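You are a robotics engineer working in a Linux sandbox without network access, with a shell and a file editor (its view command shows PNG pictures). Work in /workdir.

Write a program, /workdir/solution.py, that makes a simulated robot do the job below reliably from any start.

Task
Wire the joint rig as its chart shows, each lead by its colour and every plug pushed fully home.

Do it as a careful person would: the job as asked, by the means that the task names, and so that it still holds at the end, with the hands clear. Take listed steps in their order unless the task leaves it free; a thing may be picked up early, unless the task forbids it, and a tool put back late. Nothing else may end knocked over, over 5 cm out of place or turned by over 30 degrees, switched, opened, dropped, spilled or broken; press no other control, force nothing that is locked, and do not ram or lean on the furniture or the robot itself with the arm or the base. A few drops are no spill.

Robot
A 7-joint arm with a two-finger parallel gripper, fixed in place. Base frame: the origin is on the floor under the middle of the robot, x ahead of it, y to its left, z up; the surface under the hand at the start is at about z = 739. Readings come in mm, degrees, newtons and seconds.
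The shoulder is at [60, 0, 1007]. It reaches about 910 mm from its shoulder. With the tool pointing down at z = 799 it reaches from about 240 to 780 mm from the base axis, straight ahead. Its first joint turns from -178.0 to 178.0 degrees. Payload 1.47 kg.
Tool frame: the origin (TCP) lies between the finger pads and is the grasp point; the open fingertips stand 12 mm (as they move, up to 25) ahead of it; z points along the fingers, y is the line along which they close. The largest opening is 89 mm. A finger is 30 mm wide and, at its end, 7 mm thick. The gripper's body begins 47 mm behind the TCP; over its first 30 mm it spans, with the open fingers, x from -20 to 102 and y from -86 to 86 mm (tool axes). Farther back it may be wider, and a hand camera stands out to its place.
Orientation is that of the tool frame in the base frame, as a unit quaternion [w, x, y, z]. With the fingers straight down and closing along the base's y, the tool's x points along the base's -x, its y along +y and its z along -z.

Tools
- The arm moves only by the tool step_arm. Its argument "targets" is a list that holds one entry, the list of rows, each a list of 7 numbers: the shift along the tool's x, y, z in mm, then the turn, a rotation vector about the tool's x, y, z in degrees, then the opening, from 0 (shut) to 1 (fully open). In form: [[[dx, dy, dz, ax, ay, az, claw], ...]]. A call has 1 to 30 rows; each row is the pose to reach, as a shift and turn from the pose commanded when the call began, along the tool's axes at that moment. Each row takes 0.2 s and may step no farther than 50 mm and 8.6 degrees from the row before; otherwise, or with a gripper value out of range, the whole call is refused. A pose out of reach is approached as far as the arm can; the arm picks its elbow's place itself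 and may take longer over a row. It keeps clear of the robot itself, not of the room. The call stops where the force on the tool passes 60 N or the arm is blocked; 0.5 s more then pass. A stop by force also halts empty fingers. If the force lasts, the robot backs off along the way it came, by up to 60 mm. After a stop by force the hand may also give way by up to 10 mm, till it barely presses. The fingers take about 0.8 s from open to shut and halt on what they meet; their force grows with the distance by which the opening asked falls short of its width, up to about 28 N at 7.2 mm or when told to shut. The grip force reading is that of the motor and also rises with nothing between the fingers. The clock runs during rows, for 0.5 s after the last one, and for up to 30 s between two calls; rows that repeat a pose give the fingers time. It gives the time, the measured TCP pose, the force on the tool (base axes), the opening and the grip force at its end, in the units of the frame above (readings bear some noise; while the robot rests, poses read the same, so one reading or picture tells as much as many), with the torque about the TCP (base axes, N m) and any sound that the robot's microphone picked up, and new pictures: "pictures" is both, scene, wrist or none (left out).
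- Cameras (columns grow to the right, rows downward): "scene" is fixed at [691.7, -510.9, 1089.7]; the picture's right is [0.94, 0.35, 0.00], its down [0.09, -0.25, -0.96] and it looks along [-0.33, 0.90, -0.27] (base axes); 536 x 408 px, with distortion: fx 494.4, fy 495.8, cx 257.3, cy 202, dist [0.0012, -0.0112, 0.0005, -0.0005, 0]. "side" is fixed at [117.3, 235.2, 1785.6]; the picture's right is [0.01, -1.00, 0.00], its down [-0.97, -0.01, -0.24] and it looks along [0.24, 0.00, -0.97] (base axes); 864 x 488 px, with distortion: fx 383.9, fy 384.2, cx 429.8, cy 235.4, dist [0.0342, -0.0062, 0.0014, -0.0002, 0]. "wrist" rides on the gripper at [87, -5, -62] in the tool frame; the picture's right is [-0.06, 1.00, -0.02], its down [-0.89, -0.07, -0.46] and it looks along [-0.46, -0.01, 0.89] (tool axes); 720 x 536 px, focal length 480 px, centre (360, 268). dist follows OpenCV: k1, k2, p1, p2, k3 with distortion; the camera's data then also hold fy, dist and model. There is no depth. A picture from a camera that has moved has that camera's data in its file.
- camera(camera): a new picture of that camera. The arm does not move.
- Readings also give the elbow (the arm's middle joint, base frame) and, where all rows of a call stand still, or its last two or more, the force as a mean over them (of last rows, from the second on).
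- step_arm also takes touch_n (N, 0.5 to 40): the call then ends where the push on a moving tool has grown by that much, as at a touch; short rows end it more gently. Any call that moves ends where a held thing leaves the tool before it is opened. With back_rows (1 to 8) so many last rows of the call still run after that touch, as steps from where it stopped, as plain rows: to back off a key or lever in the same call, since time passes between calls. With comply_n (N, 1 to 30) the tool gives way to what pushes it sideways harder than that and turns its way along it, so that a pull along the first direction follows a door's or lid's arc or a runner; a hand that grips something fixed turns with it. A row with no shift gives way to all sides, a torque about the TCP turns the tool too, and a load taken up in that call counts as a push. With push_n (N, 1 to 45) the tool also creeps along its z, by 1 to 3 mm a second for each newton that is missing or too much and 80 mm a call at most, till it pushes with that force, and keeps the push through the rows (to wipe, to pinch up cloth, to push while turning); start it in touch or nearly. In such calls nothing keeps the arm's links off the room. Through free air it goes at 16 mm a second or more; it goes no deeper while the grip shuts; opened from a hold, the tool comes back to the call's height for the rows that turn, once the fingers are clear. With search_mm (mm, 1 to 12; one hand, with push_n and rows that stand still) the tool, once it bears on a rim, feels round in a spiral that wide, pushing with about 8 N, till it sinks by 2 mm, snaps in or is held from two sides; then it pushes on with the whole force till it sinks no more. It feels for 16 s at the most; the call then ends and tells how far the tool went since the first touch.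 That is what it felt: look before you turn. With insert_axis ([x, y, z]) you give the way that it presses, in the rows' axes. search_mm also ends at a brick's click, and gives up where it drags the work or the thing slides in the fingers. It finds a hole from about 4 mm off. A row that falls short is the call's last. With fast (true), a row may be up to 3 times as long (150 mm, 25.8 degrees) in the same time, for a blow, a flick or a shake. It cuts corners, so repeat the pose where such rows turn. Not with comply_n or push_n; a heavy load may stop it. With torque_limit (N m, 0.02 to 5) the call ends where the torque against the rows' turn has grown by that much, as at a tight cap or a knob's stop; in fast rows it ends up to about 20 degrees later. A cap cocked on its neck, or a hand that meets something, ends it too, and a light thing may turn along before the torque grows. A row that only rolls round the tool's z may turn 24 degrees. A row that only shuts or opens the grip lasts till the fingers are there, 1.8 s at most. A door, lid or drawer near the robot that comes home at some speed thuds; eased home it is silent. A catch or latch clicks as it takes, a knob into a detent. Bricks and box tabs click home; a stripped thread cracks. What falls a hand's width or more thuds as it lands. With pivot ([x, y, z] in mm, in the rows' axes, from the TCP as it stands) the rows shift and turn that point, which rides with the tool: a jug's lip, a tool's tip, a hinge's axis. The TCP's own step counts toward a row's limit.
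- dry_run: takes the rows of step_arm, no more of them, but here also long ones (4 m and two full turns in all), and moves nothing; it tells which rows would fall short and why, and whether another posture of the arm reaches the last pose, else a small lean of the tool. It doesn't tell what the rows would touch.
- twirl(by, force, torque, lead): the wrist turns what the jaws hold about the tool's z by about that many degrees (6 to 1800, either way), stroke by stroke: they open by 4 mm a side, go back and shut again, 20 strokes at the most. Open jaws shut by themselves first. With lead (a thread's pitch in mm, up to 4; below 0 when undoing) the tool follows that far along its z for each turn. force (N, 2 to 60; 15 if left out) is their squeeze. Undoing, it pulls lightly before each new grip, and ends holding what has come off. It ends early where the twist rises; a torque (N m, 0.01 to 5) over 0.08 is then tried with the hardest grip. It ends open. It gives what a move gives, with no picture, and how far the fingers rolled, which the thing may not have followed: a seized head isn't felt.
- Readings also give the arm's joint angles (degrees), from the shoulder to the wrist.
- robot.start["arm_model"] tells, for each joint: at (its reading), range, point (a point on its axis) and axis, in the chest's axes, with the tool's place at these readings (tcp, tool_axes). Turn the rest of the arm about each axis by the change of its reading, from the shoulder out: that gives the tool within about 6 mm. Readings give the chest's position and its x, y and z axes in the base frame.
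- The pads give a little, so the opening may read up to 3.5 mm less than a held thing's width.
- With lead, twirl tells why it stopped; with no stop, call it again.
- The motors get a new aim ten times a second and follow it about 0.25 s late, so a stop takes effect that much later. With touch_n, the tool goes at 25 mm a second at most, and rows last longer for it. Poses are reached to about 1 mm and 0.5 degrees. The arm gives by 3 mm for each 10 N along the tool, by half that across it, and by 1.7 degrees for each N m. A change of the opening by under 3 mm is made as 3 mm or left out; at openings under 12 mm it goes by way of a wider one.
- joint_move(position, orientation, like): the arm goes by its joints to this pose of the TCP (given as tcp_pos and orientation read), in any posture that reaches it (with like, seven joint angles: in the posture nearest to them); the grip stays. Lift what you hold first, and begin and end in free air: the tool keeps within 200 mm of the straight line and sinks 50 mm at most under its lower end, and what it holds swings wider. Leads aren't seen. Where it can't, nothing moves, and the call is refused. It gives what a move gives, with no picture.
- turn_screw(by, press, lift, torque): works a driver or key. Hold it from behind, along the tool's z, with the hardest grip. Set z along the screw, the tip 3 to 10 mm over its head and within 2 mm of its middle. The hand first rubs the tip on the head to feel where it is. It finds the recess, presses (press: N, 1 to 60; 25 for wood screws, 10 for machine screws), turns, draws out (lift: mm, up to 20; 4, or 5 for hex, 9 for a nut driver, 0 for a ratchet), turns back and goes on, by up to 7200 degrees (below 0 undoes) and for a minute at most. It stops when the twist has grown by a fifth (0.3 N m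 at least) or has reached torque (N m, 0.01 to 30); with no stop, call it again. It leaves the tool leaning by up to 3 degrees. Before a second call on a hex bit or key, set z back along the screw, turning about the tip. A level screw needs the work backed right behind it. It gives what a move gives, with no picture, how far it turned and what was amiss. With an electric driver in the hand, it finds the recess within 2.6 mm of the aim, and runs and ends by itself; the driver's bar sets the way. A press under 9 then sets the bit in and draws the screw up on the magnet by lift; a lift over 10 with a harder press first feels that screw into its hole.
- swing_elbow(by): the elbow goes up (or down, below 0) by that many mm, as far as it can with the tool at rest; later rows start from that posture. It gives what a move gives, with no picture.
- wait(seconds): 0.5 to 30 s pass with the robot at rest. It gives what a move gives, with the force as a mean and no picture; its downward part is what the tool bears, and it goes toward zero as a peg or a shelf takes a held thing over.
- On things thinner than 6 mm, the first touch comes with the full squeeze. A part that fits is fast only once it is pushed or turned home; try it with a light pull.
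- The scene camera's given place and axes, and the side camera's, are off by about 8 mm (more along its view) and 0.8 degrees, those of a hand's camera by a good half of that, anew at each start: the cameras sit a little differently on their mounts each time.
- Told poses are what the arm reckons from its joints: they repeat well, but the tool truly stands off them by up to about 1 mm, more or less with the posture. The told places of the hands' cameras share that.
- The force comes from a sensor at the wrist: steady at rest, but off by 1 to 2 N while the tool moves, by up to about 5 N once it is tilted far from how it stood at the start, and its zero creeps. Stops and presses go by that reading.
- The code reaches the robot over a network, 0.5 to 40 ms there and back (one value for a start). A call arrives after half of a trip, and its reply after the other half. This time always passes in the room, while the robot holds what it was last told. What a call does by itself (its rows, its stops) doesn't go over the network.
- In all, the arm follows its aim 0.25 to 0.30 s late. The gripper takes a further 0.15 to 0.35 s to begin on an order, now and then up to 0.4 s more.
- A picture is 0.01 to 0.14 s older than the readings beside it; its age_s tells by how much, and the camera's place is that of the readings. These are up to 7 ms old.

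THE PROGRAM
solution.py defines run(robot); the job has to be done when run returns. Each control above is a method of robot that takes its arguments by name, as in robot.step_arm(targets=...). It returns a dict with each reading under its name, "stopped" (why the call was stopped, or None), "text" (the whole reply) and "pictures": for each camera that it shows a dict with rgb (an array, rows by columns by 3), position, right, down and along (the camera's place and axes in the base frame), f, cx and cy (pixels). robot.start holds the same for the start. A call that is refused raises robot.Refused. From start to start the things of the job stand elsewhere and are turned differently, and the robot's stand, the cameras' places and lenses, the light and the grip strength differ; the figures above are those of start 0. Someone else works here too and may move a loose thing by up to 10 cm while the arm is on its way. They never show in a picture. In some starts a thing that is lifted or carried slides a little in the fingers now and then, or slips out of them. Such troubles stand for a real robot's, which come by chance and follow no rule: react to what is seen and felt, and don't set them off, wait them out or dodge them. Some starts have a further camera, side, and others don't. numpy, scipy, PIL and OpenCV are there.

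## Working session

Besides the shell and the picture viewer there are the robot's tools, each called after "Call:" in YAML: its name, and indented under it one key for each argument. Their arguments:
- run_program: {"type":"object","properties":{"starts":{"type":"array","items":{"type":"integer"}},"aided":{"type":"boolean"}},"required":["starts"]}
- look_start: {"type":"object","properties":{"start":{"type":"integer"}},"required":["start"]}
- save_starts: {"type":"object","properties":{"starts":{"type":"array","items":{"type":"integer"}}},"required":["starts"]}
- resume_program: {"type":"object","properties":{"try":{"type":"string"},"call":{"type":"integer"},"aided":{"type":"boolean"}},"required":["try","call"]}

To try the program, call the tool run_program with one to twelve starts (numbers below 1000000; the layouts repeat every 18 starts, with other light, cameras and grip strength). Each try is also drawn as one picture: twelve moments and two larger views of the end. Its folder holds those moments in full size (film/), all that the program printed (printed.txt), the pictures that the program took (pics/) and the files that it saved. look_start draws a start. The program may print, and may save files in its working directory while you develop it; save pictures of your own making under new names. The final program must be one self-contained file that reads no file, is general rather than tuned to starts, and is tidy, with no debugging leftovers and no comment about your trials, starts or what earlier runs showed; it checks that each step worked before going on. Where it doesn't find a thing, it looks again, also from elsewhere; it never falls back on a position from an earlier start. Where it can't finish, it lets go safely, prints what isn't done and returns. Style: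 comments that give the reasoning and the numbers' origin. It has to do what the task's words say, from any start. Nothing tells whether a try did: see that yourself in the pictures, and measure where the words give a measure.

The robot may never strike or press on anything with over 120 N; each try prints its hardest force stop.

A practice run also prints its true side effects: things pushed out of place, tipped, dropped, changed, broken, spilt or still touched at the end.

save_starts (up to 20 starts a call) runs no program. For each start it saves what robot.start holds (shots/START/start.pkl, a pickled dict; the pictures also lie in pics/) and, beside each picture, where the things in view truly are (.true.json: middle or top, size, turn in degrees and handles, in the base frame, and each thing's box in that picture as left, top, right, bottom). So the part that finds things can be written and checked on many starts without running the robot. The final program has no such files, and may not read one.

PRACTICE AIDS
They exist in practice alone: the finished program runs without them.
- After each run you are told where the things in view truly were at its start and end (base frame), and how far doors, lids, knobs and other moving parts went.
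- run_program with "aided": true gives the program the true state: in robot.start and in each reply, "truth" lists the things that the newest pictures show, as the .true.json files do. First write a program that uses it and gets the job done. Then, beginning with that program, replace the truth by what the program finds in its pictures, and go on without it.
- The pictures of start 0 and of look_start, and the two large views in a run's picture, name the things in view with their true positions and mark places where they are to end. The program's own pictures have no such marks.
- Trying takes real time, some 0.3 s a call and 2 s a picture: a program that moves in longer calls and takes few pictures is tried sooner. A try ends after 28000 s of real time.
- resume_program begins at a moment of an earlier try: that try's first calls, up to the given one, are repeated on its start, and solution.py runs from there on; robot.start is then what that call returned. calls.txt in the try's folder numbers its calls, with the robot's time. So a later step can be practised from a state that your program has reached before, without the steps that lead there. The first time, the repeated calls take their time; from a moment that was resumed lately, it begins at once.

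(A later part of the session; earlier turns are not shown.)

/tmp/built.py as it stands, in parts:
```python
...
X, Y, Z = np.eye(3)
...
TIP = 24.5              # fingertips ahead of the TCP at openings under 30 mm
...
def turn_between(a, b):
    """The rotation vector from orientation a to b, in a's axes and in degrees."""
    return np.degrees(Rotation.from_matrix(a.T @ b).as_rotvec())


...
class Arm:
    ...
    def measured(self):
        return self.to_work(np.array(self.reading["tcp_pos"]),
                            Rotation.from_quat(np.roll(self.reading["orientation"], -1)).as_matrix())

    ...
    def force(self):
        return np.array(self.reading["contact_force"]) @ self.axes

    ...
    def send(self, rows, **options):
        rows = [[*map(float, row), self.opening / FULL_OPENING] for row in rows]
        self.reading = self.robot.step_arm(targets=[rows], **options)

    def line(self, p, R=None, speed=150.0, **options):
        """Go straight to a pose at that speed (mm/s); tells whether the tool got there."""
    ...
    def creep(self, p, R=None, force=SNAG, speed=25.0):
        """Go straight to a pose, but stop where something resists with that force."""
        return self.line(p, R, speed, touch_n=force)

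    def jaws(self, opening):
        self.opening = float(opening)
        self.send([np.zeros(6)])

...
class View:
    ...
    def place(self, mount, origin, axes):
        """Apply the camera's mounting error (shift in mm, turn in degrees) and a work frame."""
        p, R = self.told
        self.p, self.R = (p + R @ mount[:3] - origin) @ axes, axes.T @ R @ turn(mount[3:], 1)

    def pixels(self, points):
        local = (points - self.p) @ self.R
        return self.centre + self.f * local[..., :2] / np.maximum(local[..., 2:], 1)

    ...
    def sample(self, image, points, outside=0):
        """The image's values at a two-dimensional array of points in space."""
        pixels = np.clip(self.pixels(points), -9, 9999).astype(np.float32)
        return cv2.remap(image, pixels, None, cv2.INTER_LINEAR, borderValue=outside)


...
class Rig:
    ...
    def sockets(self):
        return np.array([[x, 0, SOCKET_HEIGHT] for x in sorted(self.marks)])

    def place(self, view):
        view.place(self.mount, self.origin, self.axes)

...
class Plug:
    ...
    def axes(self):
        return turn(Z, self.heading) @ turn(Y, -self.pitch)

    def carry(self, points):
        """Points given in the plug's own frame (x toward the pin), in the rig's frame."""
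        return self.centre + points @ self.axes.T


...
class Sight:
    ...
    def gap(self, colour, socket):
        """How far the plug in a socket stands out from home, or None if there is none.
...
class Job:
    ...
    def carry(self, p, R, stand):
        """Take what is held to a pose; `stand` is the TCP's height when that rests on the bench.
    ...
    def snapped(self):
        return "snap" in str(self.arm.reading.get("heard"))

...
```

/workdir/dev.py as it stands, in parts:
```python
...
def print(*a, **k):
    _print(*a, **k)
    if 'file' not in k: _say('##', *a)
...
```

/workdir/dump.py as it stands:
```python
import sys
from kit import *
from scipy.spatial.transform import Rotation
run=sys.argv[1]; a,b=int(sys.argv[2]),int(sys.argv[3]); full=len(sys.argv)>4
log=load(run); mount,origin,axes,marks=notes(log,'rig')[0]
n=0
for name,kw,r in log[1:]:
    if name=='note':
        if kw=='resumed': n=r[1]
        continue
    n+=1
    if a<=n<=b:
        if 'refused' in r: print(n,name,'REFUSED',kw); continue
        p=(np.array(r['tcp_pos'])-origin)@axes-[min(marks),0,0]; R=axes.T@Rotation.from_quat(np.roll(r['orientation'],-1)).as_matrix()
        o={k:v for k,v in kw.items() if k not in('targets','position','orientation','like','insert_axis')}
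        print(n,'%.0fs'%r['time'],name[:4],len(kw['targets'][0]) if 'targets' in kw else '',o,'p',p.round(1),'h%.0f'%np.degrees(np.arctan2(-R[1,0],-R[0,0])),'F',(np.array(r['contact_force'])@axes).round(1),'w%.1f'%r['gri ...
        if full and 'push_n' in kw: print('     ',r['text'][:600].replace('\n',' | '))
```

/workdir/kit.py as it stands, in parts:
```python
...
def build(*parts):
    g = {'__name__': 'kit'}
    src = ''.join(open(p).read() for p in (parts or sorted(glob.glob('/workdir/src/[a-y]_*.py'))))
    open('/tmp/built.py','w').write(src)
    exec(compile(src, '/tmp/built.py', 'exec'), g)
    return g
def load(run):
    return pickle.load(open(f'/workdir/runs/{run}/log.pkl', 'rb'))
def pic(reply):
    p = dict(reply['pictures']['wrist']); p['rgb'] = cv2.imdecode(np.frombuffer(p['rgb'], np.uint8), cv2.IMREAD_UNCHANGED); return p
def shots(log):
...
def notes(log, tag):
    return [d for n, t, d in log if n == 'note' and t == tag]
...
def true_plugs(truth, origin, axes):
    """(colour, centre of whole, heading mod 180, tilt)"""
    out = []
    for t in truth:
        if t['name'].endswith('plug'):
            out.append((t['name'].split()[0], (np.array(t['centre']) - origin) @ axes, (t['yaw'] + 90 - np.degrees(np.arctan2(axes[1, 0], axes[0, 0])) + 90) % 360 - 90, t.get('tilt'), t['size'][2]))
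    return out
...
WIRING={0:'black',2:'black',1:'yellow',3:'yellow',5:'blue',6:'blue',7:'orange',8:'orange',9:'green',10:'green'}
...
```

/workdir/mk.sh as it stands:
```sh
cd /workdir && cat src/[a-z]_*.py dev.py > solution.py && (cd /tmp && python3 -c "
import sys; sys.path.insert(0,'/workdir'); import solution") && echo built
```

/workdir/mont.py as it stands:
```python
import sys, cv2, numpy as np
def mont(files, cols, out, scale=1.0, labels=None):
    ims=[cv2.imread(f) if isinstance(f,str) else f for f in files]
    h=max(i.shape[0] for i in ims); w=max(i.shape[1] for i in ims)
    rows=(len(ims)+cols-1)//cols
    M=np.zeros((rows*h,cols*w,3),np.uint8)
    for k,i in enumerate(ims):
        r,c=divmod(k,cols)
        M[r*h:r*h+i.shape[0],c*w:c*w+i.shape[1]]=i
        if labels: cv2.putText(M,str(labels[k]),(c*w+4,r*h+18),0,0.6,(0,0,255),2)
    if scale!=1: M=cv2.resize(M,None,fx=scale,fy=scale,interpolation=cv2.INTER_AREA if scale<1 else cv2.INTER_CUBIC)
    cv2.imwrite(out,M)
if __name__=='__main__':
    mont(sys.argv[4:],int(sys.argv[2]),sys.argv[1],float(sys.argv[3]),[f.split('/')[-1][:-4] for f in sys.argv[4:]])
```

```bash
cd /workdir && python3 dump.py 017_start6 390 402; python3 dump.py 017_start16 240 252; python3 dump.py 017_start6 304 316; cat > /tmp/x1.py <<'E'
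R=arm.R; so=rig.sockets[K]; arm.opening=OPEN
def st(tag):
    at,ax=arm.measured(); print(tag,(at+TIP*ax[:,2]-so).round(1),arm.force.round(1),turn_between(R,ax).round(1),arm.width,arm.reading.get('heard') or '',str(arm.reading['stopped'] or '')[:30])
for d in range(0,40,2):
    arm.send([np.r_[2*Y@R,0,0,0]]*2); st('cmd %d'%d)
    if arm.force[1]<-48 or job.snapped(): break
E
(echo "K=5;OPEN=10"; cat /tmp/x1.py) > /tmp/x2.py; python3 mkres.py 017_start6 400 /tmp/x2.py
```

```text
390 860s step 17 {'touch_n': 5.0} p [ 337.8 -108.3   58. ] h90 F [ 0.2  0.2 -0.3] w16.0  
391 864s step 14 {'touch_n': 5.0} p [337.6 -44.8  57.9] h90 F [ 0.7  0.3 -0.2] w16.0  
392 870s step 29 {'touch_n': 20} p [337.8 -25.   54.6] h90 F [  1.3 -16.3   2.1] w16.0  
393 871s step 3 {} p [337.8 -25.5  55.1] h90 F [ 0.4  4.8 -5.7] w16.0  
394 873s step 6 {'touch_n': 5.0} p [337.7 -27.3  57.5] h90 F [ 0.3 -1.8 -1.7] w16.0  stopped in row 5: the force on the tool changed by
395 874s step 2 {} p [337.5 -26.6  57.7] h90 F [ 1.4 -4.  -1.3] w16.0  
396 879s step 30 {'touch_n': 30} p [337.6 -16.8  57. ] h90 F [ 0.6 -4.8  1.6] w16.0  stopped in row 24: the force on the tool changed b
397 880s step 2 {} p [337.6 -16.9  57. ] h90 F [ 0.4 -1.2  1.8] w16.0  
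398 881s step 1 {} p [337.6 -16.8  56. ] h90 F [ 0.2  0.2 -0.2] w26.0  
399 884s step 12 {'touch_n': 3} p [338.1 -61.1  55.6] h90 F [ 0.4  0.6 -0.1] w26.0  
400 885s step 1 {} p [337.7 -60.9  55.6] h90 F [ 0.2  0.7 -0.3] w10.1  
401 891s step 29 {'touch_n': 40} p [337.3 -52.8  50.4] h90 F [ 0.3 -1.7 -1.1] w10.1  stopped in row 26: the force on the tool changed b
402 892s step 2 {} p [337.3 -53.2  51.6] h90 F [ 0.4 -0.5 -0.8] w10.1  
240 537s step 9 {'touch_n': 5.0} p [ -0.7 -60.9  58.5] h90 F [ 0.2 -0.3  0.2] w15.9  
241 539s step 4 {'touch_n': 5.0} p [ -0.2 -47.2  57.7] h90 F [-0.1 -0.1  0.2] w15.9  
242 544s step 29 {'touch_n': 20} p [ -0.5 -32.9  57.7] h90 F [ 0.7 -1.8  1.9] w15.9  stopped in row 24: the force on the tool changed b
243 545s step 2 {} p [ -0.  -33.1  57.5] h90 F [ 0.6 -0.4  0.2] w15.9  
244 546s step 6 {'touch_n': 5.0} p [ -0.  -33.1  57.5] h90 F [0.6 0.  0.1] w15.9  stopped in row 4: the force on the tool changed by
245 547s step 2 {} p [ -0.2 -33.1  57.5] h90 F [1.7 1.3 0.2] w15.9  
246 551s step 29 {'touch_n': 30} p [ -0.7 -32.4  58. ] h90 F [ 3.9 -2.7  3. ] w15.9  stopped in row 16: the force on the tool changed b
247 552s step 2 {} p [ -0.5 -32.5  57.8] h90 F [2.1 1.3 0.3] w15.9  
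248 553s step 1 {} p [ -1.1 -33.2  57.9] h90 F [-0.1  0.2  0.6] w26.1  
249 555s step 9 {'touch_n': 3} p [ -0.1 -60.9  56. ] h90 F [-0.   0.1  0.5] w26.1  
250 557s step 1 {} p [ -0.1 -60.9  56. ] h90 F [-0.1  0.1  0.6] w9.9  
251 564s step 29 {'touch_n': 40} p [ -1.9 -53.8  50.7] h90 F [ 1.5 -4.5  5. ] w10.5  stopped in row 29: the force on the tool changed b
252 565s step 2 {} p [ -1.8 -54.   50.2] h90 F [ 0.2 -3.   3.6] w10.5  
304 673s step 1 {} p [ 384.3 -250.2   26.7] h178 F [0.1 1.  0.2] w3.6  
305 677s step 17 {'touch_n': 5.0} p [ 439.  -252.1   81.1] h178 F [-0.2  1.2 -0.3] w3.6  
306 680s step 17 {'touch_n': 5.0} p [ 473.4 -250.7  116.7] h178 F [-1.   4.3 -1.2] w3.6  stopped in row 12: the force on the tool changed b
307 683s step 13 {'touch_n': 5.0} p [ 443.4 -205.   114.8] h120 F [0.  0.5 0.4] w3.6  
308 684s join  {} p [ 443.1 -202.9  116.8] h120 F [ 0.2  1.  -0.1] w3.6  
309 684s step 2 {'touch_n': 5.0} p [ 443.9 -203.4  121. ] h120 F [ 0.1  0.8 -0.3] w3.6  
310 690s step 29 {'touch_n': 3} p [ 464.6 -237.7   46.7] h120 F [-0.9  2.9  0.2] w3.6  stopped in row 24: the force on the tool changed b
311 691s step 2 {} p [ 464.  -238.    48.2] h120 F [-0.9  2.8  0.2] w3.6  
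312 692s step 1 {} p [ 464.7 -238.4   47.8] h120 F [ 0.2  1.2 -0.1] w17.6  
313 696s step 17 {'touch_n': 5.0} p [ 463.4 -237.1  124.7] h120 F [-1.6  4.4 -1.8] w17.6  
314 698s step 17 {'touch_n': 5.0} p [ 463.3 -237.2  143.5] h120 F [-0.5  2.5 -0.6] w17.6  stopped in row 6: the force on the tool changed by
315 700s step 8 {'touch_n': 5.0} p [ 451.  -213.8  131.9] h120 F [0.3 0.9 0.4] w17.6  
316 703s step 15 {'touch_n': 5.0} p [ 451.3 -212.9  199.3] h120 F [ 0.2  0.8 -0.4] w17.6  
built
seated [0, 2, 3, 6, 7, 8, 9, 10]
```

```bash
cd /workdir && cat > /tmp/x1.py <<'E'
R=arm.R; so=rig.sockets[K]; arm.opening=OPEN; F0=arm.force
def st(tag):
    at,ax=arm.measured(); print(tag,(at+TIP*ax[:,2]-so).round(1),arm.force.round(1),turn_between(R,ax).round(1),arm.width,arm.reading.get('heard') or '',str(arm.reading['stopped'] or '')[:30])
arm.creep(arm.p+25*Y,speed=8); st('touch')
for d in range(0,40,2):
    arm.send([np.r_[(2*Y+0.22*(arm.force-F0)*[1,0,1])@R,0,0,0]]*2); st('cmd %d'%d)
    if arm.force[1]<-48 or job.snapped(): break
E
(echo "K=5;OPEN=10"; cat /tmp/x1.py) > /tmp/x2.py; python3 mkres.py 017_start6 400 /tmp/x2.py
```

```text
built
seated [0, 2, 3, 6, 7, 8, 9, 10]
```

Call:
resume_program:
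  try: "runs/017_start6"
  call: 400
  aided: true

```text
start 6: the program ran to its end; ended at 902 s after 18 calls; force stops 0; side effects: jr blue lead a is still touched; picture: runs/018_start6/film.png
truly, at the start (base frame, mm): black lead middle [443.0, 475.0, 746.0]; black plug middle [552.0, 406.0, 751.0], turned -127.0 degrees; black plug middle [483.0, 360.0, 751.0], turned -153.0 degrees; yellow lead middle [470.0, 216.0, 748.0]; yellow plug middle [538.0, 349.0, 751.0], turned -40.0 degrees; yellow plug middle [578.0, 240.0, 751.0], turned -40.0 degrees; blue lead middle [376.0, 175.0, 748.0]; blue plug middle [411.0, 294.0, 751.0], turned -31.0 degrees; blue plug middle [501.0, 234.0, 751.0], turned -57.0 degrees; orange lead middle [517.0, -187.0, 746.0]; orange plug middle [639.0, -123.0, 751.0], turned -95.0 degrees; orange plug middle [632.0, -236.0, 751.0], turned -74.0 degrees; green lead middle [481.0, 135.0, 750.0]; green plug middle [612.0, 208.0, 751.0], turned -81.0 degrees; green plug middle [580.0, 32.0, 751.0], turned -116.0 degrees
truly, at the end (base frame, mm): black lead middle [511.0, 439.0, 761.0]; black plug middle [614.0, 540.0, 783.0], turned -85.0 degrees; black plug middle [628.0, 358.0, 782.0], turned -86.0 degrees; yellow lead middle [492.0, 281.0, 756.0]; yellow plug middle [544.0, 384.0, 751.0], turned -51.0 degrees; yellow plug middle [635.0, 306.0, 783.0], turned -85.0 degrees; blue lead middle [528.0, 166.0, 763.0]; blue plug middle [641.0, 203.0, 782.0], turned -86.0 degrees; blue plug middle [649.0, 123.0, 783.0], turned -84.0 degrees; orange lead middle [538.0, 21.0, 762.0]; orange plug middle [654.0, 70.0, 782.0], turned -86.0 degrees; orange plug middle [660.0, -12.0, 782.0], turned -85.0 degrees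; green lead middle [549.0, -120.0, 763.0]; green plug middle [664.0, -65.0, 782.0], turned -86.0 degrees; green plug middle [671.0, -146.0, 782.0], turned -86.0 degrees
touch [ -0.1 -52.3  -9.8] [ 0.7 -0.4 -0.1] [-0.   0.5  0. ] 10.1  stopped in row 7: the force on
cmd 0 [ -0.1 -52.   -9.8] [ 0.4 -3.5 -0.4] [ 0.2  0.2 -0. ] 10.1  
cmd 2 [ -0.2 -51.3 -10. ] [ 0.4 -5.8 -0.3] [ 0.2  0.5 -0. ] 10.1  
cmd 4 [ -0.1 -50.4 -10.1] [ 0.7 -7.9 -0.3] [ 0.2  0.7 -0.1] 10.1  
cmd 6 [ -0.2 -50.2 -10.3] [  0.7 -11.8   1.2] [ 0.2  0.8 -0.1] 10.1  
cmd 8 [ -0.6 -48.  -11.3] [  0.6 -11.3   0.4] [ 0.2  0.9 -0.1] 10.1  
cmd 10 [ -0.6 -47.9 -11.3] [  1.2 -16.1   2. ] [ 0.3  1.3 -0.1] 10.1  
cmd 12 [ -0.5 -47.9 -11.2] [  1.  -20.    2.1] [ 0.3  1.6 -0.1] 10.1  
cmd 14 [ -0.5 -47.8 -11.2] [  0.6 -22.1   3.2] [ 0.3  1.6 -0.2] 10.1  
cmd 16 [ -0.4 -47.9 -11.2] [  1.4 -26.7   4.2] [ 0.3  2.1 -0.1] 10.1  
cmd 18 [ -0.4 -47.8 -11.2] [  0.8 -30.1   3.9] [ 0.4  2.3 -0.3] 10.1  
cmd 20 [ -0.5 -47.8 -11.1] [  1.6 -35.    6.3] [ 0.3  2.7 -0.1] 10.1  
cmd 22 [ -0.5 -47.8 -10.9] [  1.6 -37.4   4.6] [ 0.3  3.1 -0.2] 10.1  
cmd 24 [ -0.6 -47.7 -10.6] [  1.3 -41.3   4.7] [ 0.3  3.3 -0.2] 10.1  
cmd 26 [ -0.5 -47.7 -10.5] [  1.9 -45.    4.9] [ 0.3  3.8 -0.2] 10.1  
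cmd 28 [ -0.5 -47.6 -10.4] [  1.6 -46.3   4.3] [ 0.3  3.9 -0.2] 10.1  
cmd 30 [ -0.6 -47.2 -10.4] [  0.9 -49.9   4.1] [ 0.3  4.3 -0.2] 10.1  
real 19 s, cpu 0 s, calls 418
```

```bash
cd /workdir && cat > hov.py <<'E'
"""crops of the plug in each hover picture"""
from kit import *
from mont import mont
import sys
G=build(); ims=[]
for arg in sys.argv[1:]:
    run,_,cols=arg.partition(':')
    log=load(run); mount,origin,axes,marks=notes(log,'rig')[0]; n=0
    for name,kw,r in log[1:]:
        if name!='note':
            n+=1
            if r.get('pictures',{}).get('wrist'): last=r
        elif kw=='resumed': n=r[1]
        elif kw=='hover' and (not cols or r[0]['colour'] in cols):
            v=G['View'](pic(last)); v.place(mount,origin,axes); p=G['Plug'](**{k:r[0][k] for k in('colour','centre','heading','pitch')})
            x,y=v.pixels(p.carry(np.array([5,0,0.])))
            im=cv2.resize(cv2.getRectSubPix(v.rgb,(110,160),(round(x),round(y)))[...,::-1],None,fx=2,fy=2,interpolation=cv2.INTER_CUBIC)
            cv2.putText(im,'%s %d'%(run[9:],n),(2,16),0,0.6,(0,0,255),2); ims.append(im)
            t=min((t for t in last['truth'] if t['name']==p.colour+' plug'),key=lambda t:np.linalg.norm((np.array(t['centre'])-origin)@axes-p.centre),default={})
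            print(run,n,{k:t[k] for k in t if k not in('box','centre')})
if os.path.exists('v/a.png'): os.remove('v/a.png')
mont(ims,8,'v/a.png',1)
E
python3 hov.py 017_start6:blue,yellow 017_start16:blue
```

```text
017_start6 182 {'name': 'blue plug', 'size': [16.0, 16.0, 45.0], 'yaw': -57.0, 'tilt': 89, 'foot_top_z': [742.0, 759.0]}
017_start6 338 {'name': 'yellow plug', 'size': [16.0, 16.0, 46.0], 'yaw': -45.0, 'tilt': 90, 'foot_top_z': [743.0, 759.0]}
017_start6 366 {'name': 'yellow plug', 'size': [16.0, 16.0, 46.0], 'yaw': -53.0, 'tilt': 90, 'foot_top_z': [743.0, 759.0]}
017_start6 385 {'name': 'blue plug', 'size': [16.0, 16.0, 45.0], 'yaw': -11.0, 'tilt': 85, 'foot_top_z': [742.0, 761.0]}
017_start6 429 {'name': 'yellow plug', 'size': [16.0, 16.0, 46.0], 'yaw': -51.0, 'tilt': 90, 'foot_top_z': [743.0, 759.0]}
017_start6 450 {'name': 'yellow plug', 'size': [16.0, 16.0, 46.0], 'yaw': -51.0, 'tilt': 90, 'foot_top_z': [743.0, 759.0]}
017_start6 471 {'name': 'yellow plug', 'size': [16.0, 16.0, 46.0], 'yaw': -51.0, 'tilt': 90, 'foot_top_z': [743.0, 759.0]}
017_start16 268 {'name': 'blue plug', 'size': [16.0, 16.0, 45.0], 'yaw': -3.0, 'tilt': 85, 'foot_top_z': [737.0, 757.0]}
017_start16 331 {'name': 'blue plug', 'size': [16.0, 16.0, 45.0], 'yaw': 8.0, 'tilt': 90, 'foot_top_z': [738.0, 754.0]}
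017_start16 672 {'name': 'blue plug', 'size': [16.0, 16.0, 45.0], 'yaw': -67.0, 'tilt': 86, 'foot_top_z': [737.0, 757.0]}
```

View /workdir/v/a.png

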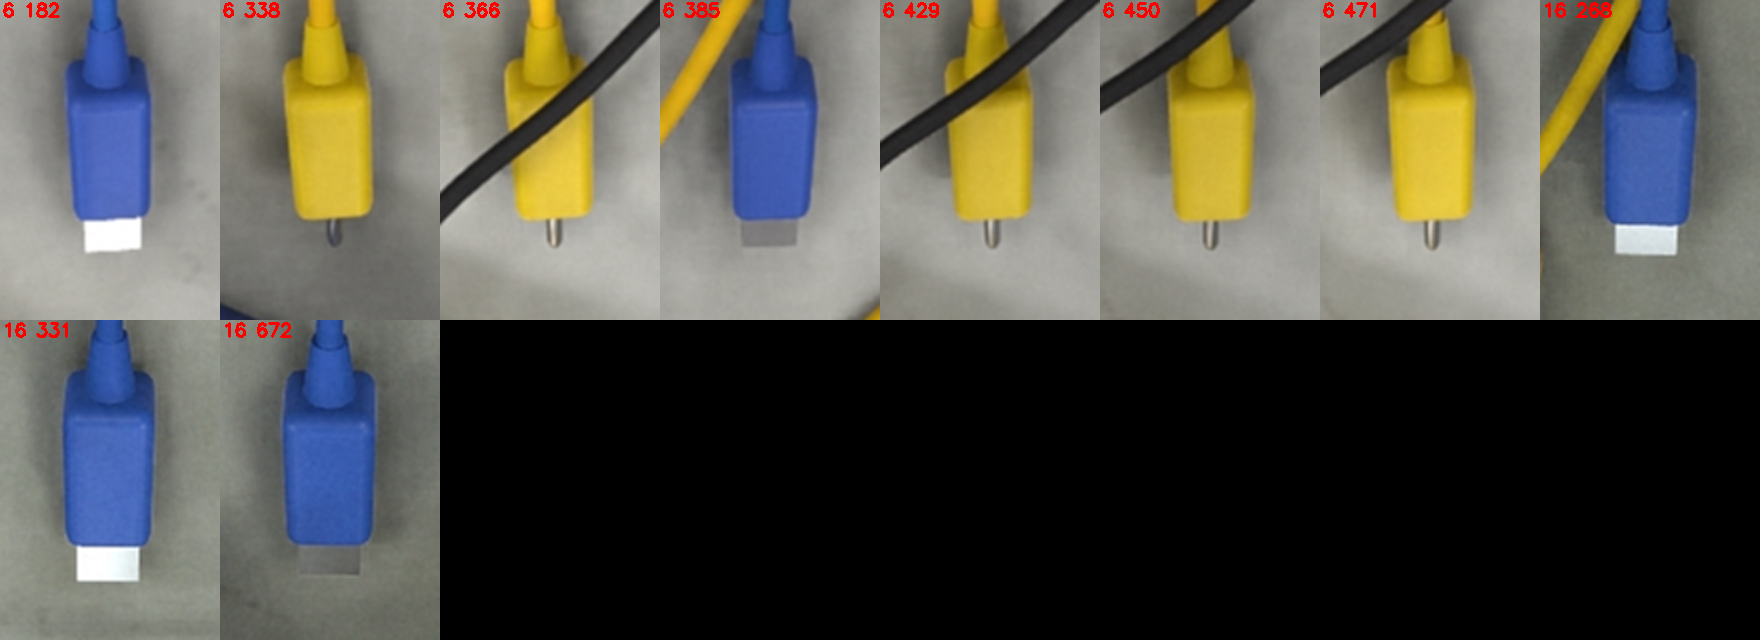

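```bash
cd /workdir && cat > /tmp/x1.py <<'E'
R=arm.R; so=rig.sockets[K]; arm.opening=OPEN; F0=arm.force
def st(tag):
    at,ax=arm.measured(); print(tag,(at+TIP*ax[:,2]-so).round(1),arm.force.round(1),turn_between(R,ax).round(1),arm.width,arm.reading.get('heard') or '',str(arm.reading['stopped'] or '')[:30])
def tr():
    r=robot.camera(camera='wrist')
    for t in r['truth']:
        c=(np.array(t.get('centre',[0,0,0]))-rig.origin)@rig.axes-so
        if 'plug' in t['name'] and np.linalg.norm(c)<40: print('  truth',c.round(1),t['yaw'],t['tilt'],t['foot_top_z'])
tr()
arm.jaws(20); arm.line(arm.p+7*Z); arm.jaws(10)
arm.creep(arm.p+25*Y,speed=8); st('touch')
for d in range(0,40,2):
    arm.send([np.r_[(2*Y+0.4*(arm.force-F0)*[1,0,1])@R,0,0,0]]*2); st('cmd %d'%d)
    if arm.force[1]<-30 or job.snapped(): break
tr()
E
(echo "K=5;OPEN=10"; cat /tmp/x1.py) > /tmp/x2.py; python3 mkres.py 017_start6 400 /tmp/x2.py
```

```text
built
seated [0, 2, 3, 6, 7, 8, 9, 10]
```

Call:
resume_program:
  try: "runs/017_start6"
  call: 400
  aided: true

```text
start 6: the program ran to its end; ended at 895 s after 12 calls; force stops 0; side effects: jr blue lead a is still touched; picture: runs/019_start6/film.png
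truly, at the start (base frame, mm): black lead middle [443.0, 475.0, 746.0]; black plug middle [552.0, 406.0, 751.0], turned -127.0 degrees; black plug middle [483.0, 360.0, 751.0], turned -153.0 degrees; yellow lead middle [470.0, 216.0, 748.0]; yellow plug middle [538.0, 349.0, 751.0], turned -40.0 degrees; yellow plug middle [578.0, 240.0, 751.0], turned -40.0 degrees; blue lead middle [376.0, 175.0, 748.0]; blue plug middle [411.0, 294.0, 751.0], turned -31.0 degrees; blue plug middle [501.0, 234.0, 751.0], turned -57.0 degrees; orange lead middle [517.0, -187.0, 746.0]; orange plug middle [639.0, -123.0, 751.0], turned -95.0 degrees; orange plug middle [632.0, -236.0, 751.0], turned -74.0 degrees; green lead middle [481.0, 135.0, 750.0]; green plug middle [612.0, 208.0, 751.0], turned -81.0 degrees; green plug middle [580.0, 32.0, 751.0], turned -116.0 degrees
truly, at the end (base frame, mm): black lead middle [511.0, 439.0, 761.0]; black plug middle [614.0, 540.0, 783.0], turned -85.0 degrees; black plug middle [628.0, 358.0, 782.0], turned -86.0 degrees; yellow lead middle [492.0, 281.0, 756.0]; yellow plug middle [544.0, 384.0, 751.0], turned -51.0 degrees; yellow plug middle [635.0, 306.0, 783.0], turned -85.0 degrees; blue lead middle [528.0, 166.0, 764.0]; blue plug middle [643.0, 203.0, 782.0], turned -85.0 degrees; blue plug middle [649.0, 123.0, 783.0], turned -84.0 degrees; orange lead middle [538.0, 21.0, 762.0]; orange plug middle [654.0, 70.0, 782.0], turned -86.0 degrees; orange plug middle [660.0, -12.0, 782.0], turned -85.0 degrees; green lead middle [549.0, -120.0, 763.0]; green plug middle [664.0, -65.0, 782.0], turned -86.0 degrees; green plug middle [671.0, -146.0, 782.0], turned -86.0 degrees
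  truth [ -0.6 -15.   -0.4] -86.0 93 [773.0, 791.0]
touch [ -0.6 -52.7  -2.1] [0.1 0.3 0.2] [0. 0. 0.] 10.1  stopped in row 6: the force on
cmd 0 [ -0.3 -52.5  -2.6] [-0.5 -3.2  0.9] [-0.   0.2  0. ] 10.1  
cmd 2 [ -0.3 -52.5  -2.7] [ 0.1 -5.7  1.1] [ 0.1  0.6 -0. ] 10.1  
cmd 4 [ -0.4 -50.8  -2.5] [ 0.3 -7.9  0.6] [0.1 0.7 0.1] 10.1  
cmd 6 [ -0.3 -50.2  -2.5] [  0.4 -11.3   2.1] [-0.   0.9  0. ] 10.1  
cmd 8 [  0.1 -46.6  -1.7] [ 0.1 -6.7  0.2] [-0.   0.7  0. ] 10.4 snap 
  truth [-0.1 -9.  -0.4] -85.0 91 [774.0, 791.0]
real 12 s, cpu 0 s, calls 412
```

```bash
cd /workdir && cat >> kit.py <<'E'
def before_notes(G, run, tag):
    """(call, note data, Sight of the last picture before that note, sockets, reply)"""
    from scipy.spatial.transform import Rotation
    log=load(run); mount,origin,axes,marks=notes(log,'rig')[0]; sockets=np.array([[x,0,40] for x in sorted(marks)]); n=0; last=[]
    def sight(r):
        v=G['View'](pic(r)); v.place(mount,origin,axes)
        tp=(np.array(r['tcp_pos'])-origin)@axes; tR=axes.T@Rotation.from_quat(np.roll(r['orientation'],-1)).as_matrix()
        solids=[tp+G['block'](*b)@tR.T for b in G['hand_parts'](r['gripper_width'])[:6]]+[G['block']((x-50,x+50),(-1,110),(0,142)) for x in marks if abs(x-v.p[0])<600]
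        s=G['Sight'](v,solids); s.T=true_plugs(r.get('truth') or [],origin,axes); return s
    for name,kw,r in log[1:]:
        if name!='note':
            n+=1
            if r.get('pictures',{}).get('wrist'): last=last[-1:]+[r]
        elif kw=='resumed': n=r[1]
        elif kw==tag:
            s=sight(last[-1]); s.previous=lambda l=last[0]:sight(l)
            yield n,r,s,sockets
E
cat > t12.py <<'E'
from kit import *
from mont import mont
import sys
G=build(); globals().update({k:G[k] for k in('X','Y','Z','BODY','PIN')})
ims=[]
for run in sys.argv[1:]:
    out=[]
    for n,(k,g),s,so in before_notes(G,run,'gap'):
        c=WIRING[k]; g=s.gap(c,so[k]); out.append('%d:%s'%(k,g if g is None else round(float(g),1)))
        gaps=np.arange(-45,30,0.5); edge=so[k]-(32-0.9)*Y-7.1*Z
        pr=edge-gaps[:,None,None]*Y+np.arange(-20,20,0.5)[:,None]*X
        a=s.view.sample(s.view.rgb,pr)[...,::-1].copy(); b=s.view.sample(s.strengths[c]*s.seen,pr); b=cv2.cvtColor((b*60).clip(0,255).astype(np.uint8),cv2.COLOR_GRAY2BGR)
        a[90,::3]=(0,0,255); ims.append(np.hstack([a,b]))
    print(run,*out)
if os.path.exists('v/a.png'): os.remove('v/a.png')
mont(ims,10,'v/a.png',1.15)
E
python3 t12.py 017_start3 017_start8
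```

```text
017_start3 0:None 1:-0.2 2:-1.8 3:-0.5 5:-0.5 6:-0.2 7:0.0 8:0.0 9:-0.5 10:-0.2
017_start8 0:None 1:0.0 2:None 3:0.0 5:-0.2 6:-0.5 7:0.0 8:0.2 9:-0.2 10:-0.5
```

```bash
cd /workdir && ls && wc -l src/*.py dev.py && cat mk.sh && cat src/a_head.py src/b_arm.py
```

```text
cal2.pkl
dev.py
dump.py
geo0.py
hov.py
kit.py
m1.py
m2.py
mk.sh
mkres.py
mont.py
old
pics
runs
shots
showlog.py
solution.py
src
start0
t1.py
t10.py
t11.py
t12.py
t13.py
t2.py
t3.py
t4.py
t5.py
t6.py
t7.py
t8.py
t9.py
v
xlib.py
   90 src/a_head.py
  166 src/b_arm.py
  159 src/c_view.py
   48 src/d_chart.py
  198 src/e_plugs.py
  101 src/f_grasp.py
  515 src/z_job.py
   62 dev.py
 1339 total
cd /workdir && cat src/[a-z]_*.py dev.py > solution.py && (cd /tmp && python3 -c "
import sys; sys.path.insert(0,'/workdir'); import solution") && echo built
"""Wire the joint rig as its chart shows."""
import itertools
from collections import Counter
from dataclasses import dataclass, replace
from functools import cache, cached_property

import cv2
import numpy as np
from scipy import ndimage
from scipy.optimize import least_squares
from scipy.spatial.transform import Rotation

X, Y, Z = np.eye(3)

# The hand, from the robot's description.
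FULL_OPENING = 89.0
TIP = 24.5              # fingertips ahead of the TCP at openings under 30 mm
FINGER_HALF = 15.0      # half a finger's width
ROUGH_BENCH = 739.0     # good to 10 mm; it serves for the first look only

# The make of the rig, scaled off calibrated pictures.
SOCKETS = 12            # in one row, in the order of the dots on the chart
RING = 11.0             # middle radius of the 3 mm wide ring printed round each socket
SOCKET_HEIGHT = 40.0
MODULE_HEIGHT = 86.0
KNOB_HEIGHT = 142.0     # the knobs and the stop button stand on the modules, 30 mm or more back
CRUISE = 200.0          # TCP height at which the fingertips clear the knobs by 30 mm
BENCH_DEPTH = 285.0     # from the faces to the front edge of the bench
BODY = np.array([16.0, 8.0, 8.0])   # half sizes of a plug's body
PIN = 14.0              # the longest of the metal ends
BOOT = 13.0             # the stiff sleeve between body and cable
CABLE = 5.0
LEAD = 430.0            # from the tip of one plug to the boot of the other
PLUG_PARTS = np.array([np.c_[-BODY, BODY], [(BODY[0], BODY[0] + PIN), (-6, 6), (-4, 4)],
                       [(-BODY[0] - BOOT, -BODY[0]), (-4.5, 4.5), (-4.5, 4.5)]])
HUES = {"orange": 24, "yellow": 52, "green": 135, "blue": 222}

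HOVER = 70.0            # from this far over a grasp, the plug is in the middle of the picture
SNAG = 5.0              # N; a lead drags with under 1 N, and the sensor is off by up to 2 N in motion


class Trouble(Exception):
    """A step did not work out."""


def unit(v):
    return v / np.linalg.norm(v, axis=-1, keepdims=True)


def turn(axis, degrees):
    return Rotation.from_rotvec(np.radians(degrees) * axis).as_matrix()


def turn_between(a, b):
    """The rotation vector from orientation a to b, in a's axes and in degrees."""
    return np.degrees(Rotation.from_matrix(a.T @ b).as_rotvec())


def wrap(degrees):
    return (degrees + 180) % 360 - 180


def ahead(heading):
    return np.array([np.cos(np.radians(heading)), np.sin(np.radians(heading)), 0.0])


def heading_of(v):
    return np.degrees(np.arctan2(v[1], v[0]))


def hand_axes(heading, tilt=0.0, roll=0.0):
    """Fingers down with the camera behind them, looking along the heading; tilt leans them forward."""
    return turn(Z, heading) @ turn(X, roll) @ turn(Y, 180 - tilt)


def block(xs, ys, zs):
    """All points with these coordinates, as a list."""
    return np.stack(np.meshgrid(xs, ys, zs), -1).reshape(-1, 3).astype(float)


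def hand_parts(opening):
    """Boxes round the hand in the tool frame, as (x, y, z) ranges. The first six are the fingers."""
    gap = opening / 2
    finger = [((-15, 15), (gap, gap + 7), (12, TIP)), ((-15, 15), (gap, gap + 15), (-22, 12)),
              ((-19, 19), (gap, gap + 50), (-60, -22))]
    body = [((-24, 40), (-54, 54), (-150, -47)), ((-58, -24), (-40, 40), (-150, -79))]
    camera = [((40, 108), (-50, 50), (-90, -45))]
    return finger + [(xs, (-ys[1], -ys[0]), zs) for xs, ys, zs in finger] + body + camera


class Arm:
    """Moves the arm. Poses are in a level work frame, at first the base frame.

    With the camera behind the fingers, the last joint works near the 10 degree gap in its range.
    So each posture lies on one `side` of the gap (-1 or 1), and is chosen here.
    """

    def __init__(self, robot):
        self.robot, self.reading = robot, robot.start
        self.origin, self.axes = np.zeros(3), np.eye(3)
        self.opening = min(FULL_OPENING, robot.start["gripper_width"])
        model, chest = robot.start["arm_model"], np.array(robot.start["chest axes"])
        self.zero = np.array(model["at"])
        self.pivots = np.array(model["point"]) @ chest + robot.start["chest position"]
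        self.hinges = unit(np.array(model["axis"]) @ chest)
        self.tool = (np.array(model["tcp"]) @ chest + robot.start["chest position"],
                     (np.array(model["tool_axes"]) @ chest).T)
        # Keep 8 degrees from every stop, the elbow up and neither straight nor folded,
        # and the wrist off its singular straight position.
        low, high = np.array(model["range"]).T
        self.limits = (np.maximum(low + 8, [-135, -60, -180, 28, -70, 10, -180]),
                       np.minimum(high - 8, [135, 90, 180, 155, 70, 180, 180]))
        self.p, self.R = self.measured()
        camera = robot.start["pictures"]["wrist"]
        self.eye, self.gaze = (camera["position"] - self.p) @ self.R, camera["along"] @ self.R

    def set_frame(self, origin, axes):
        self.origin, self.axes = origin, axes
        self.p, self.R = self.measured()

    def to_work(self, p, R):
        return (p - self.origin) @ self.axes, self.axes.T @ R

    def measured(self):
        return self.to_work(np.array(self.reading["tcp_pos"]),
                            Rotation.from_quat(np.roll(self.reading["orientation"], -1)).as_matrix())

    @property
    def joints(self):
        return np.array(self.reading["joint angles"])

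    @property
    def side(self):
        return 1 if self.joints[6] > 0 else -1

    @property
    def width(self):
        return self.reading["gripper_width"]

    @property
    def force(self):
        return np.array(self.reading["contact_force"]) @ self.axes

    @property
    def shoulder(self):
        return (self.pivots[0] - self.origin) @ self.axes

    def forward(self, q):
        """The tool's pose at these joint angles, its Jacobian per degree, and the elbow's place."""
        R, shift, pivots, hinges = self.axes.T, -self.origin @ self.axes, [], []
        turns = Rotation.from_rotvec(self.hinges * np.radians(q - self.zero)[:, None]).as_matrix()
        for step, pivot, hinge in zip(turns, self.pivots, self.hinges):
            pivots.append(R @ pivot + shift)
            hinges.append(R @ hinge)
            shift, R = shift + R @ (pivot - step @ pivot), R @ step
        p = R @ self.tool[0] + shift
        jacobian = np.radians(np.c_[np.cross(hinges, p - np.array(pivots)), hinges].T)
        return p, R @ self.tool[1], jacobian, pivots[3]

    def solve(self, p, R, seed, pull):
        """Joint angles for a pose, drawn weakly toward the seed, or None if it is out of reach."""
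        def miss(q):
            at, axes, _, _ = self.forward(q)
            return np.r_[at - p, 300 * Rotation.from_matrix(axes @ R.T).as_rotvec(), pull * (q - seed)]

        def slope(q):
            return np.r_[self.forward(q)[2] * np.repeat([1, 300], 3)[:, None], np.diag(pull)]

        first = np.clip(seed, self.limits[0] + 1, self.limits[1] - 1)
        fit = least_squares(miss, first, slope, bounds=self.limits, ftol=1e-3, max_nfev=40)
        # The camera mast stands behind the base, so the elbow has to stay over or ahead of it.
        elbow = self.axes @ self.forward(fit.x)[3] + self.origin
        return fit.x if np.linalg.norm(fit.fun[:6]) < 1 and elbow[0] > -40 else None

    def bearing(self, p):
        return heading_of(p - self.shoulder)

    def wrist_angle(self, p, R, side):
        """What the last joint would read on that side with the elbow straight up."""
        return wrap(self.bearing(p) - heading_of(-R[:, 0])) + 180 * side

    def sides(self, *poses):
        """Both sides, first the one on which these poses need the elbow swung out least."""
        return sorted((self.side, -self.side),
                      key=lambda side: max(170, *(abs(self.wrist_angle(*pose, side)) for pose in poses)))

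    def posture(self, p, R, side):
        """The elbow-up posture for a pose on that side, or None."""
        wrist, bearing = self.wrist_angle(p, R, side), heading_of(self.axes @ (p - self.shoulder))
        if abs(wrist) > 225:    # swinging the elbow out makes up 60 degrees at the very most
            return None
        # The shoulder is singular upright, so start it leaning the way that the elbow must swing.
        for lean in (50 * side, 110 * side) if abs(wrist) > 165 else (0,):
            seed = np.array([bearing + lean, 25, -lean, 110, 0, 50, wrist])
            q = self.solve(p, R, seed, np.array([0, 0, 0.003, 0, 0.01, 0, 0]))
            if q is not None:
                return q
        return None

    def fly(self, p, R, q, splits=3):
        """Go to a pose in free air by the joints, in hops near the straight line; False if refused."""
        shares = np.linspace(0, 1, 9)[:, None]
        path = self.joints + shares * (q - self.joints)
        stray = np.array([self.forward(step)[0] for step in path]) - self.p - shares * (p - self.p)
        if splits and (stray[:, 2].min() < -15 or np.abs(stray).max() > 45):
            via, axes = (self.p + p) / 2, self.forward(path[4])[1]
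            between = self.solve(via, axes, path[4], np.full(7, 0.003))
            if between is not None:
                return self.fly(via, axes, between, splits - 1) and self.fly(p, R, q, splits - 1)
        try:
            self.reading = self.robot.joint_move(
                position=(self.axes @ p + self.origin).tolist(), like=q.tolist(),
                orientation=np.roll(Rotation.from_matrix(self.axes @ R).as_quat(), 1).tolist())
        except self.robot.Refused:
            return False
        self.p, self.R = self.measured()
        if self.reading["stopped"]:
            raise Trouble(self.reading["stopped"])
        return True

    def send(self, rows, **options):
        rows = [[*map(float, row), self.opening / FULL_OPENING] for row in rows]
        self.reading = self.robot.step_arm(targets=[rows], **options)

    def line(self, p, R=None, speed=150.0, **options):
        """Go straight to a pose at that speed (mm/s); tells whether the tool got there."""
        R = self.R if R is None else R
        change = np.r_[(p - self.p) @ self.R, turn_between(self.R, R)]
        # A row lasts 0.2 s and may turn 8.6 degrees; a call holds 30 rows.
        count = int(max(np.linalg.norm(change[:3]) / (0.2 * speed), np.linalg.norm(change[3:]) / 6)) + 1
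        if count > 29:
            halfway = self.R @ turn(change[3:], 0.5)
            return self.line((self.p + p) / 2, halfway, speed, **options) and self.line(p, R, speed, **options)
        self.send([change * min(1, k / count) for k in range(1, count + 2)], **options)
        at, axes = self.measured()
        there = (not self.reading["stopped"] and np.linalg.norm(at - p) < 2.5
                 and np.linalg.norm(turn_between(axes, R)) < 1.5)
        # A load bends the arm but leaves its aim; a stop or the end of its reach does not.
        aimed = there or not (self.reading["stopped"] or "out of reach" in self.reading["text"])
        self.p, self.R = (np.array(p, float), R) if aimed else (at, axes)
        return there

    def creep(self, p, R=None, force=SNAG, speed=25.0):
        """Go straight to a pose, but stop where something resists with that force."""
        return self.line(p, R, speed, touch_n=force)

    def jaws(self, opening):
        self.opening = float(opening)
        self.send([np.zeros(6)])

    def picture(self):
        """A wrist picture. A picture is up to 0.14 s old, so the arm rests for a row first."""
        self.send([np.zeros(6)], pictures="wrist")
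        return self.reading["pictures"]["wrist"]
```

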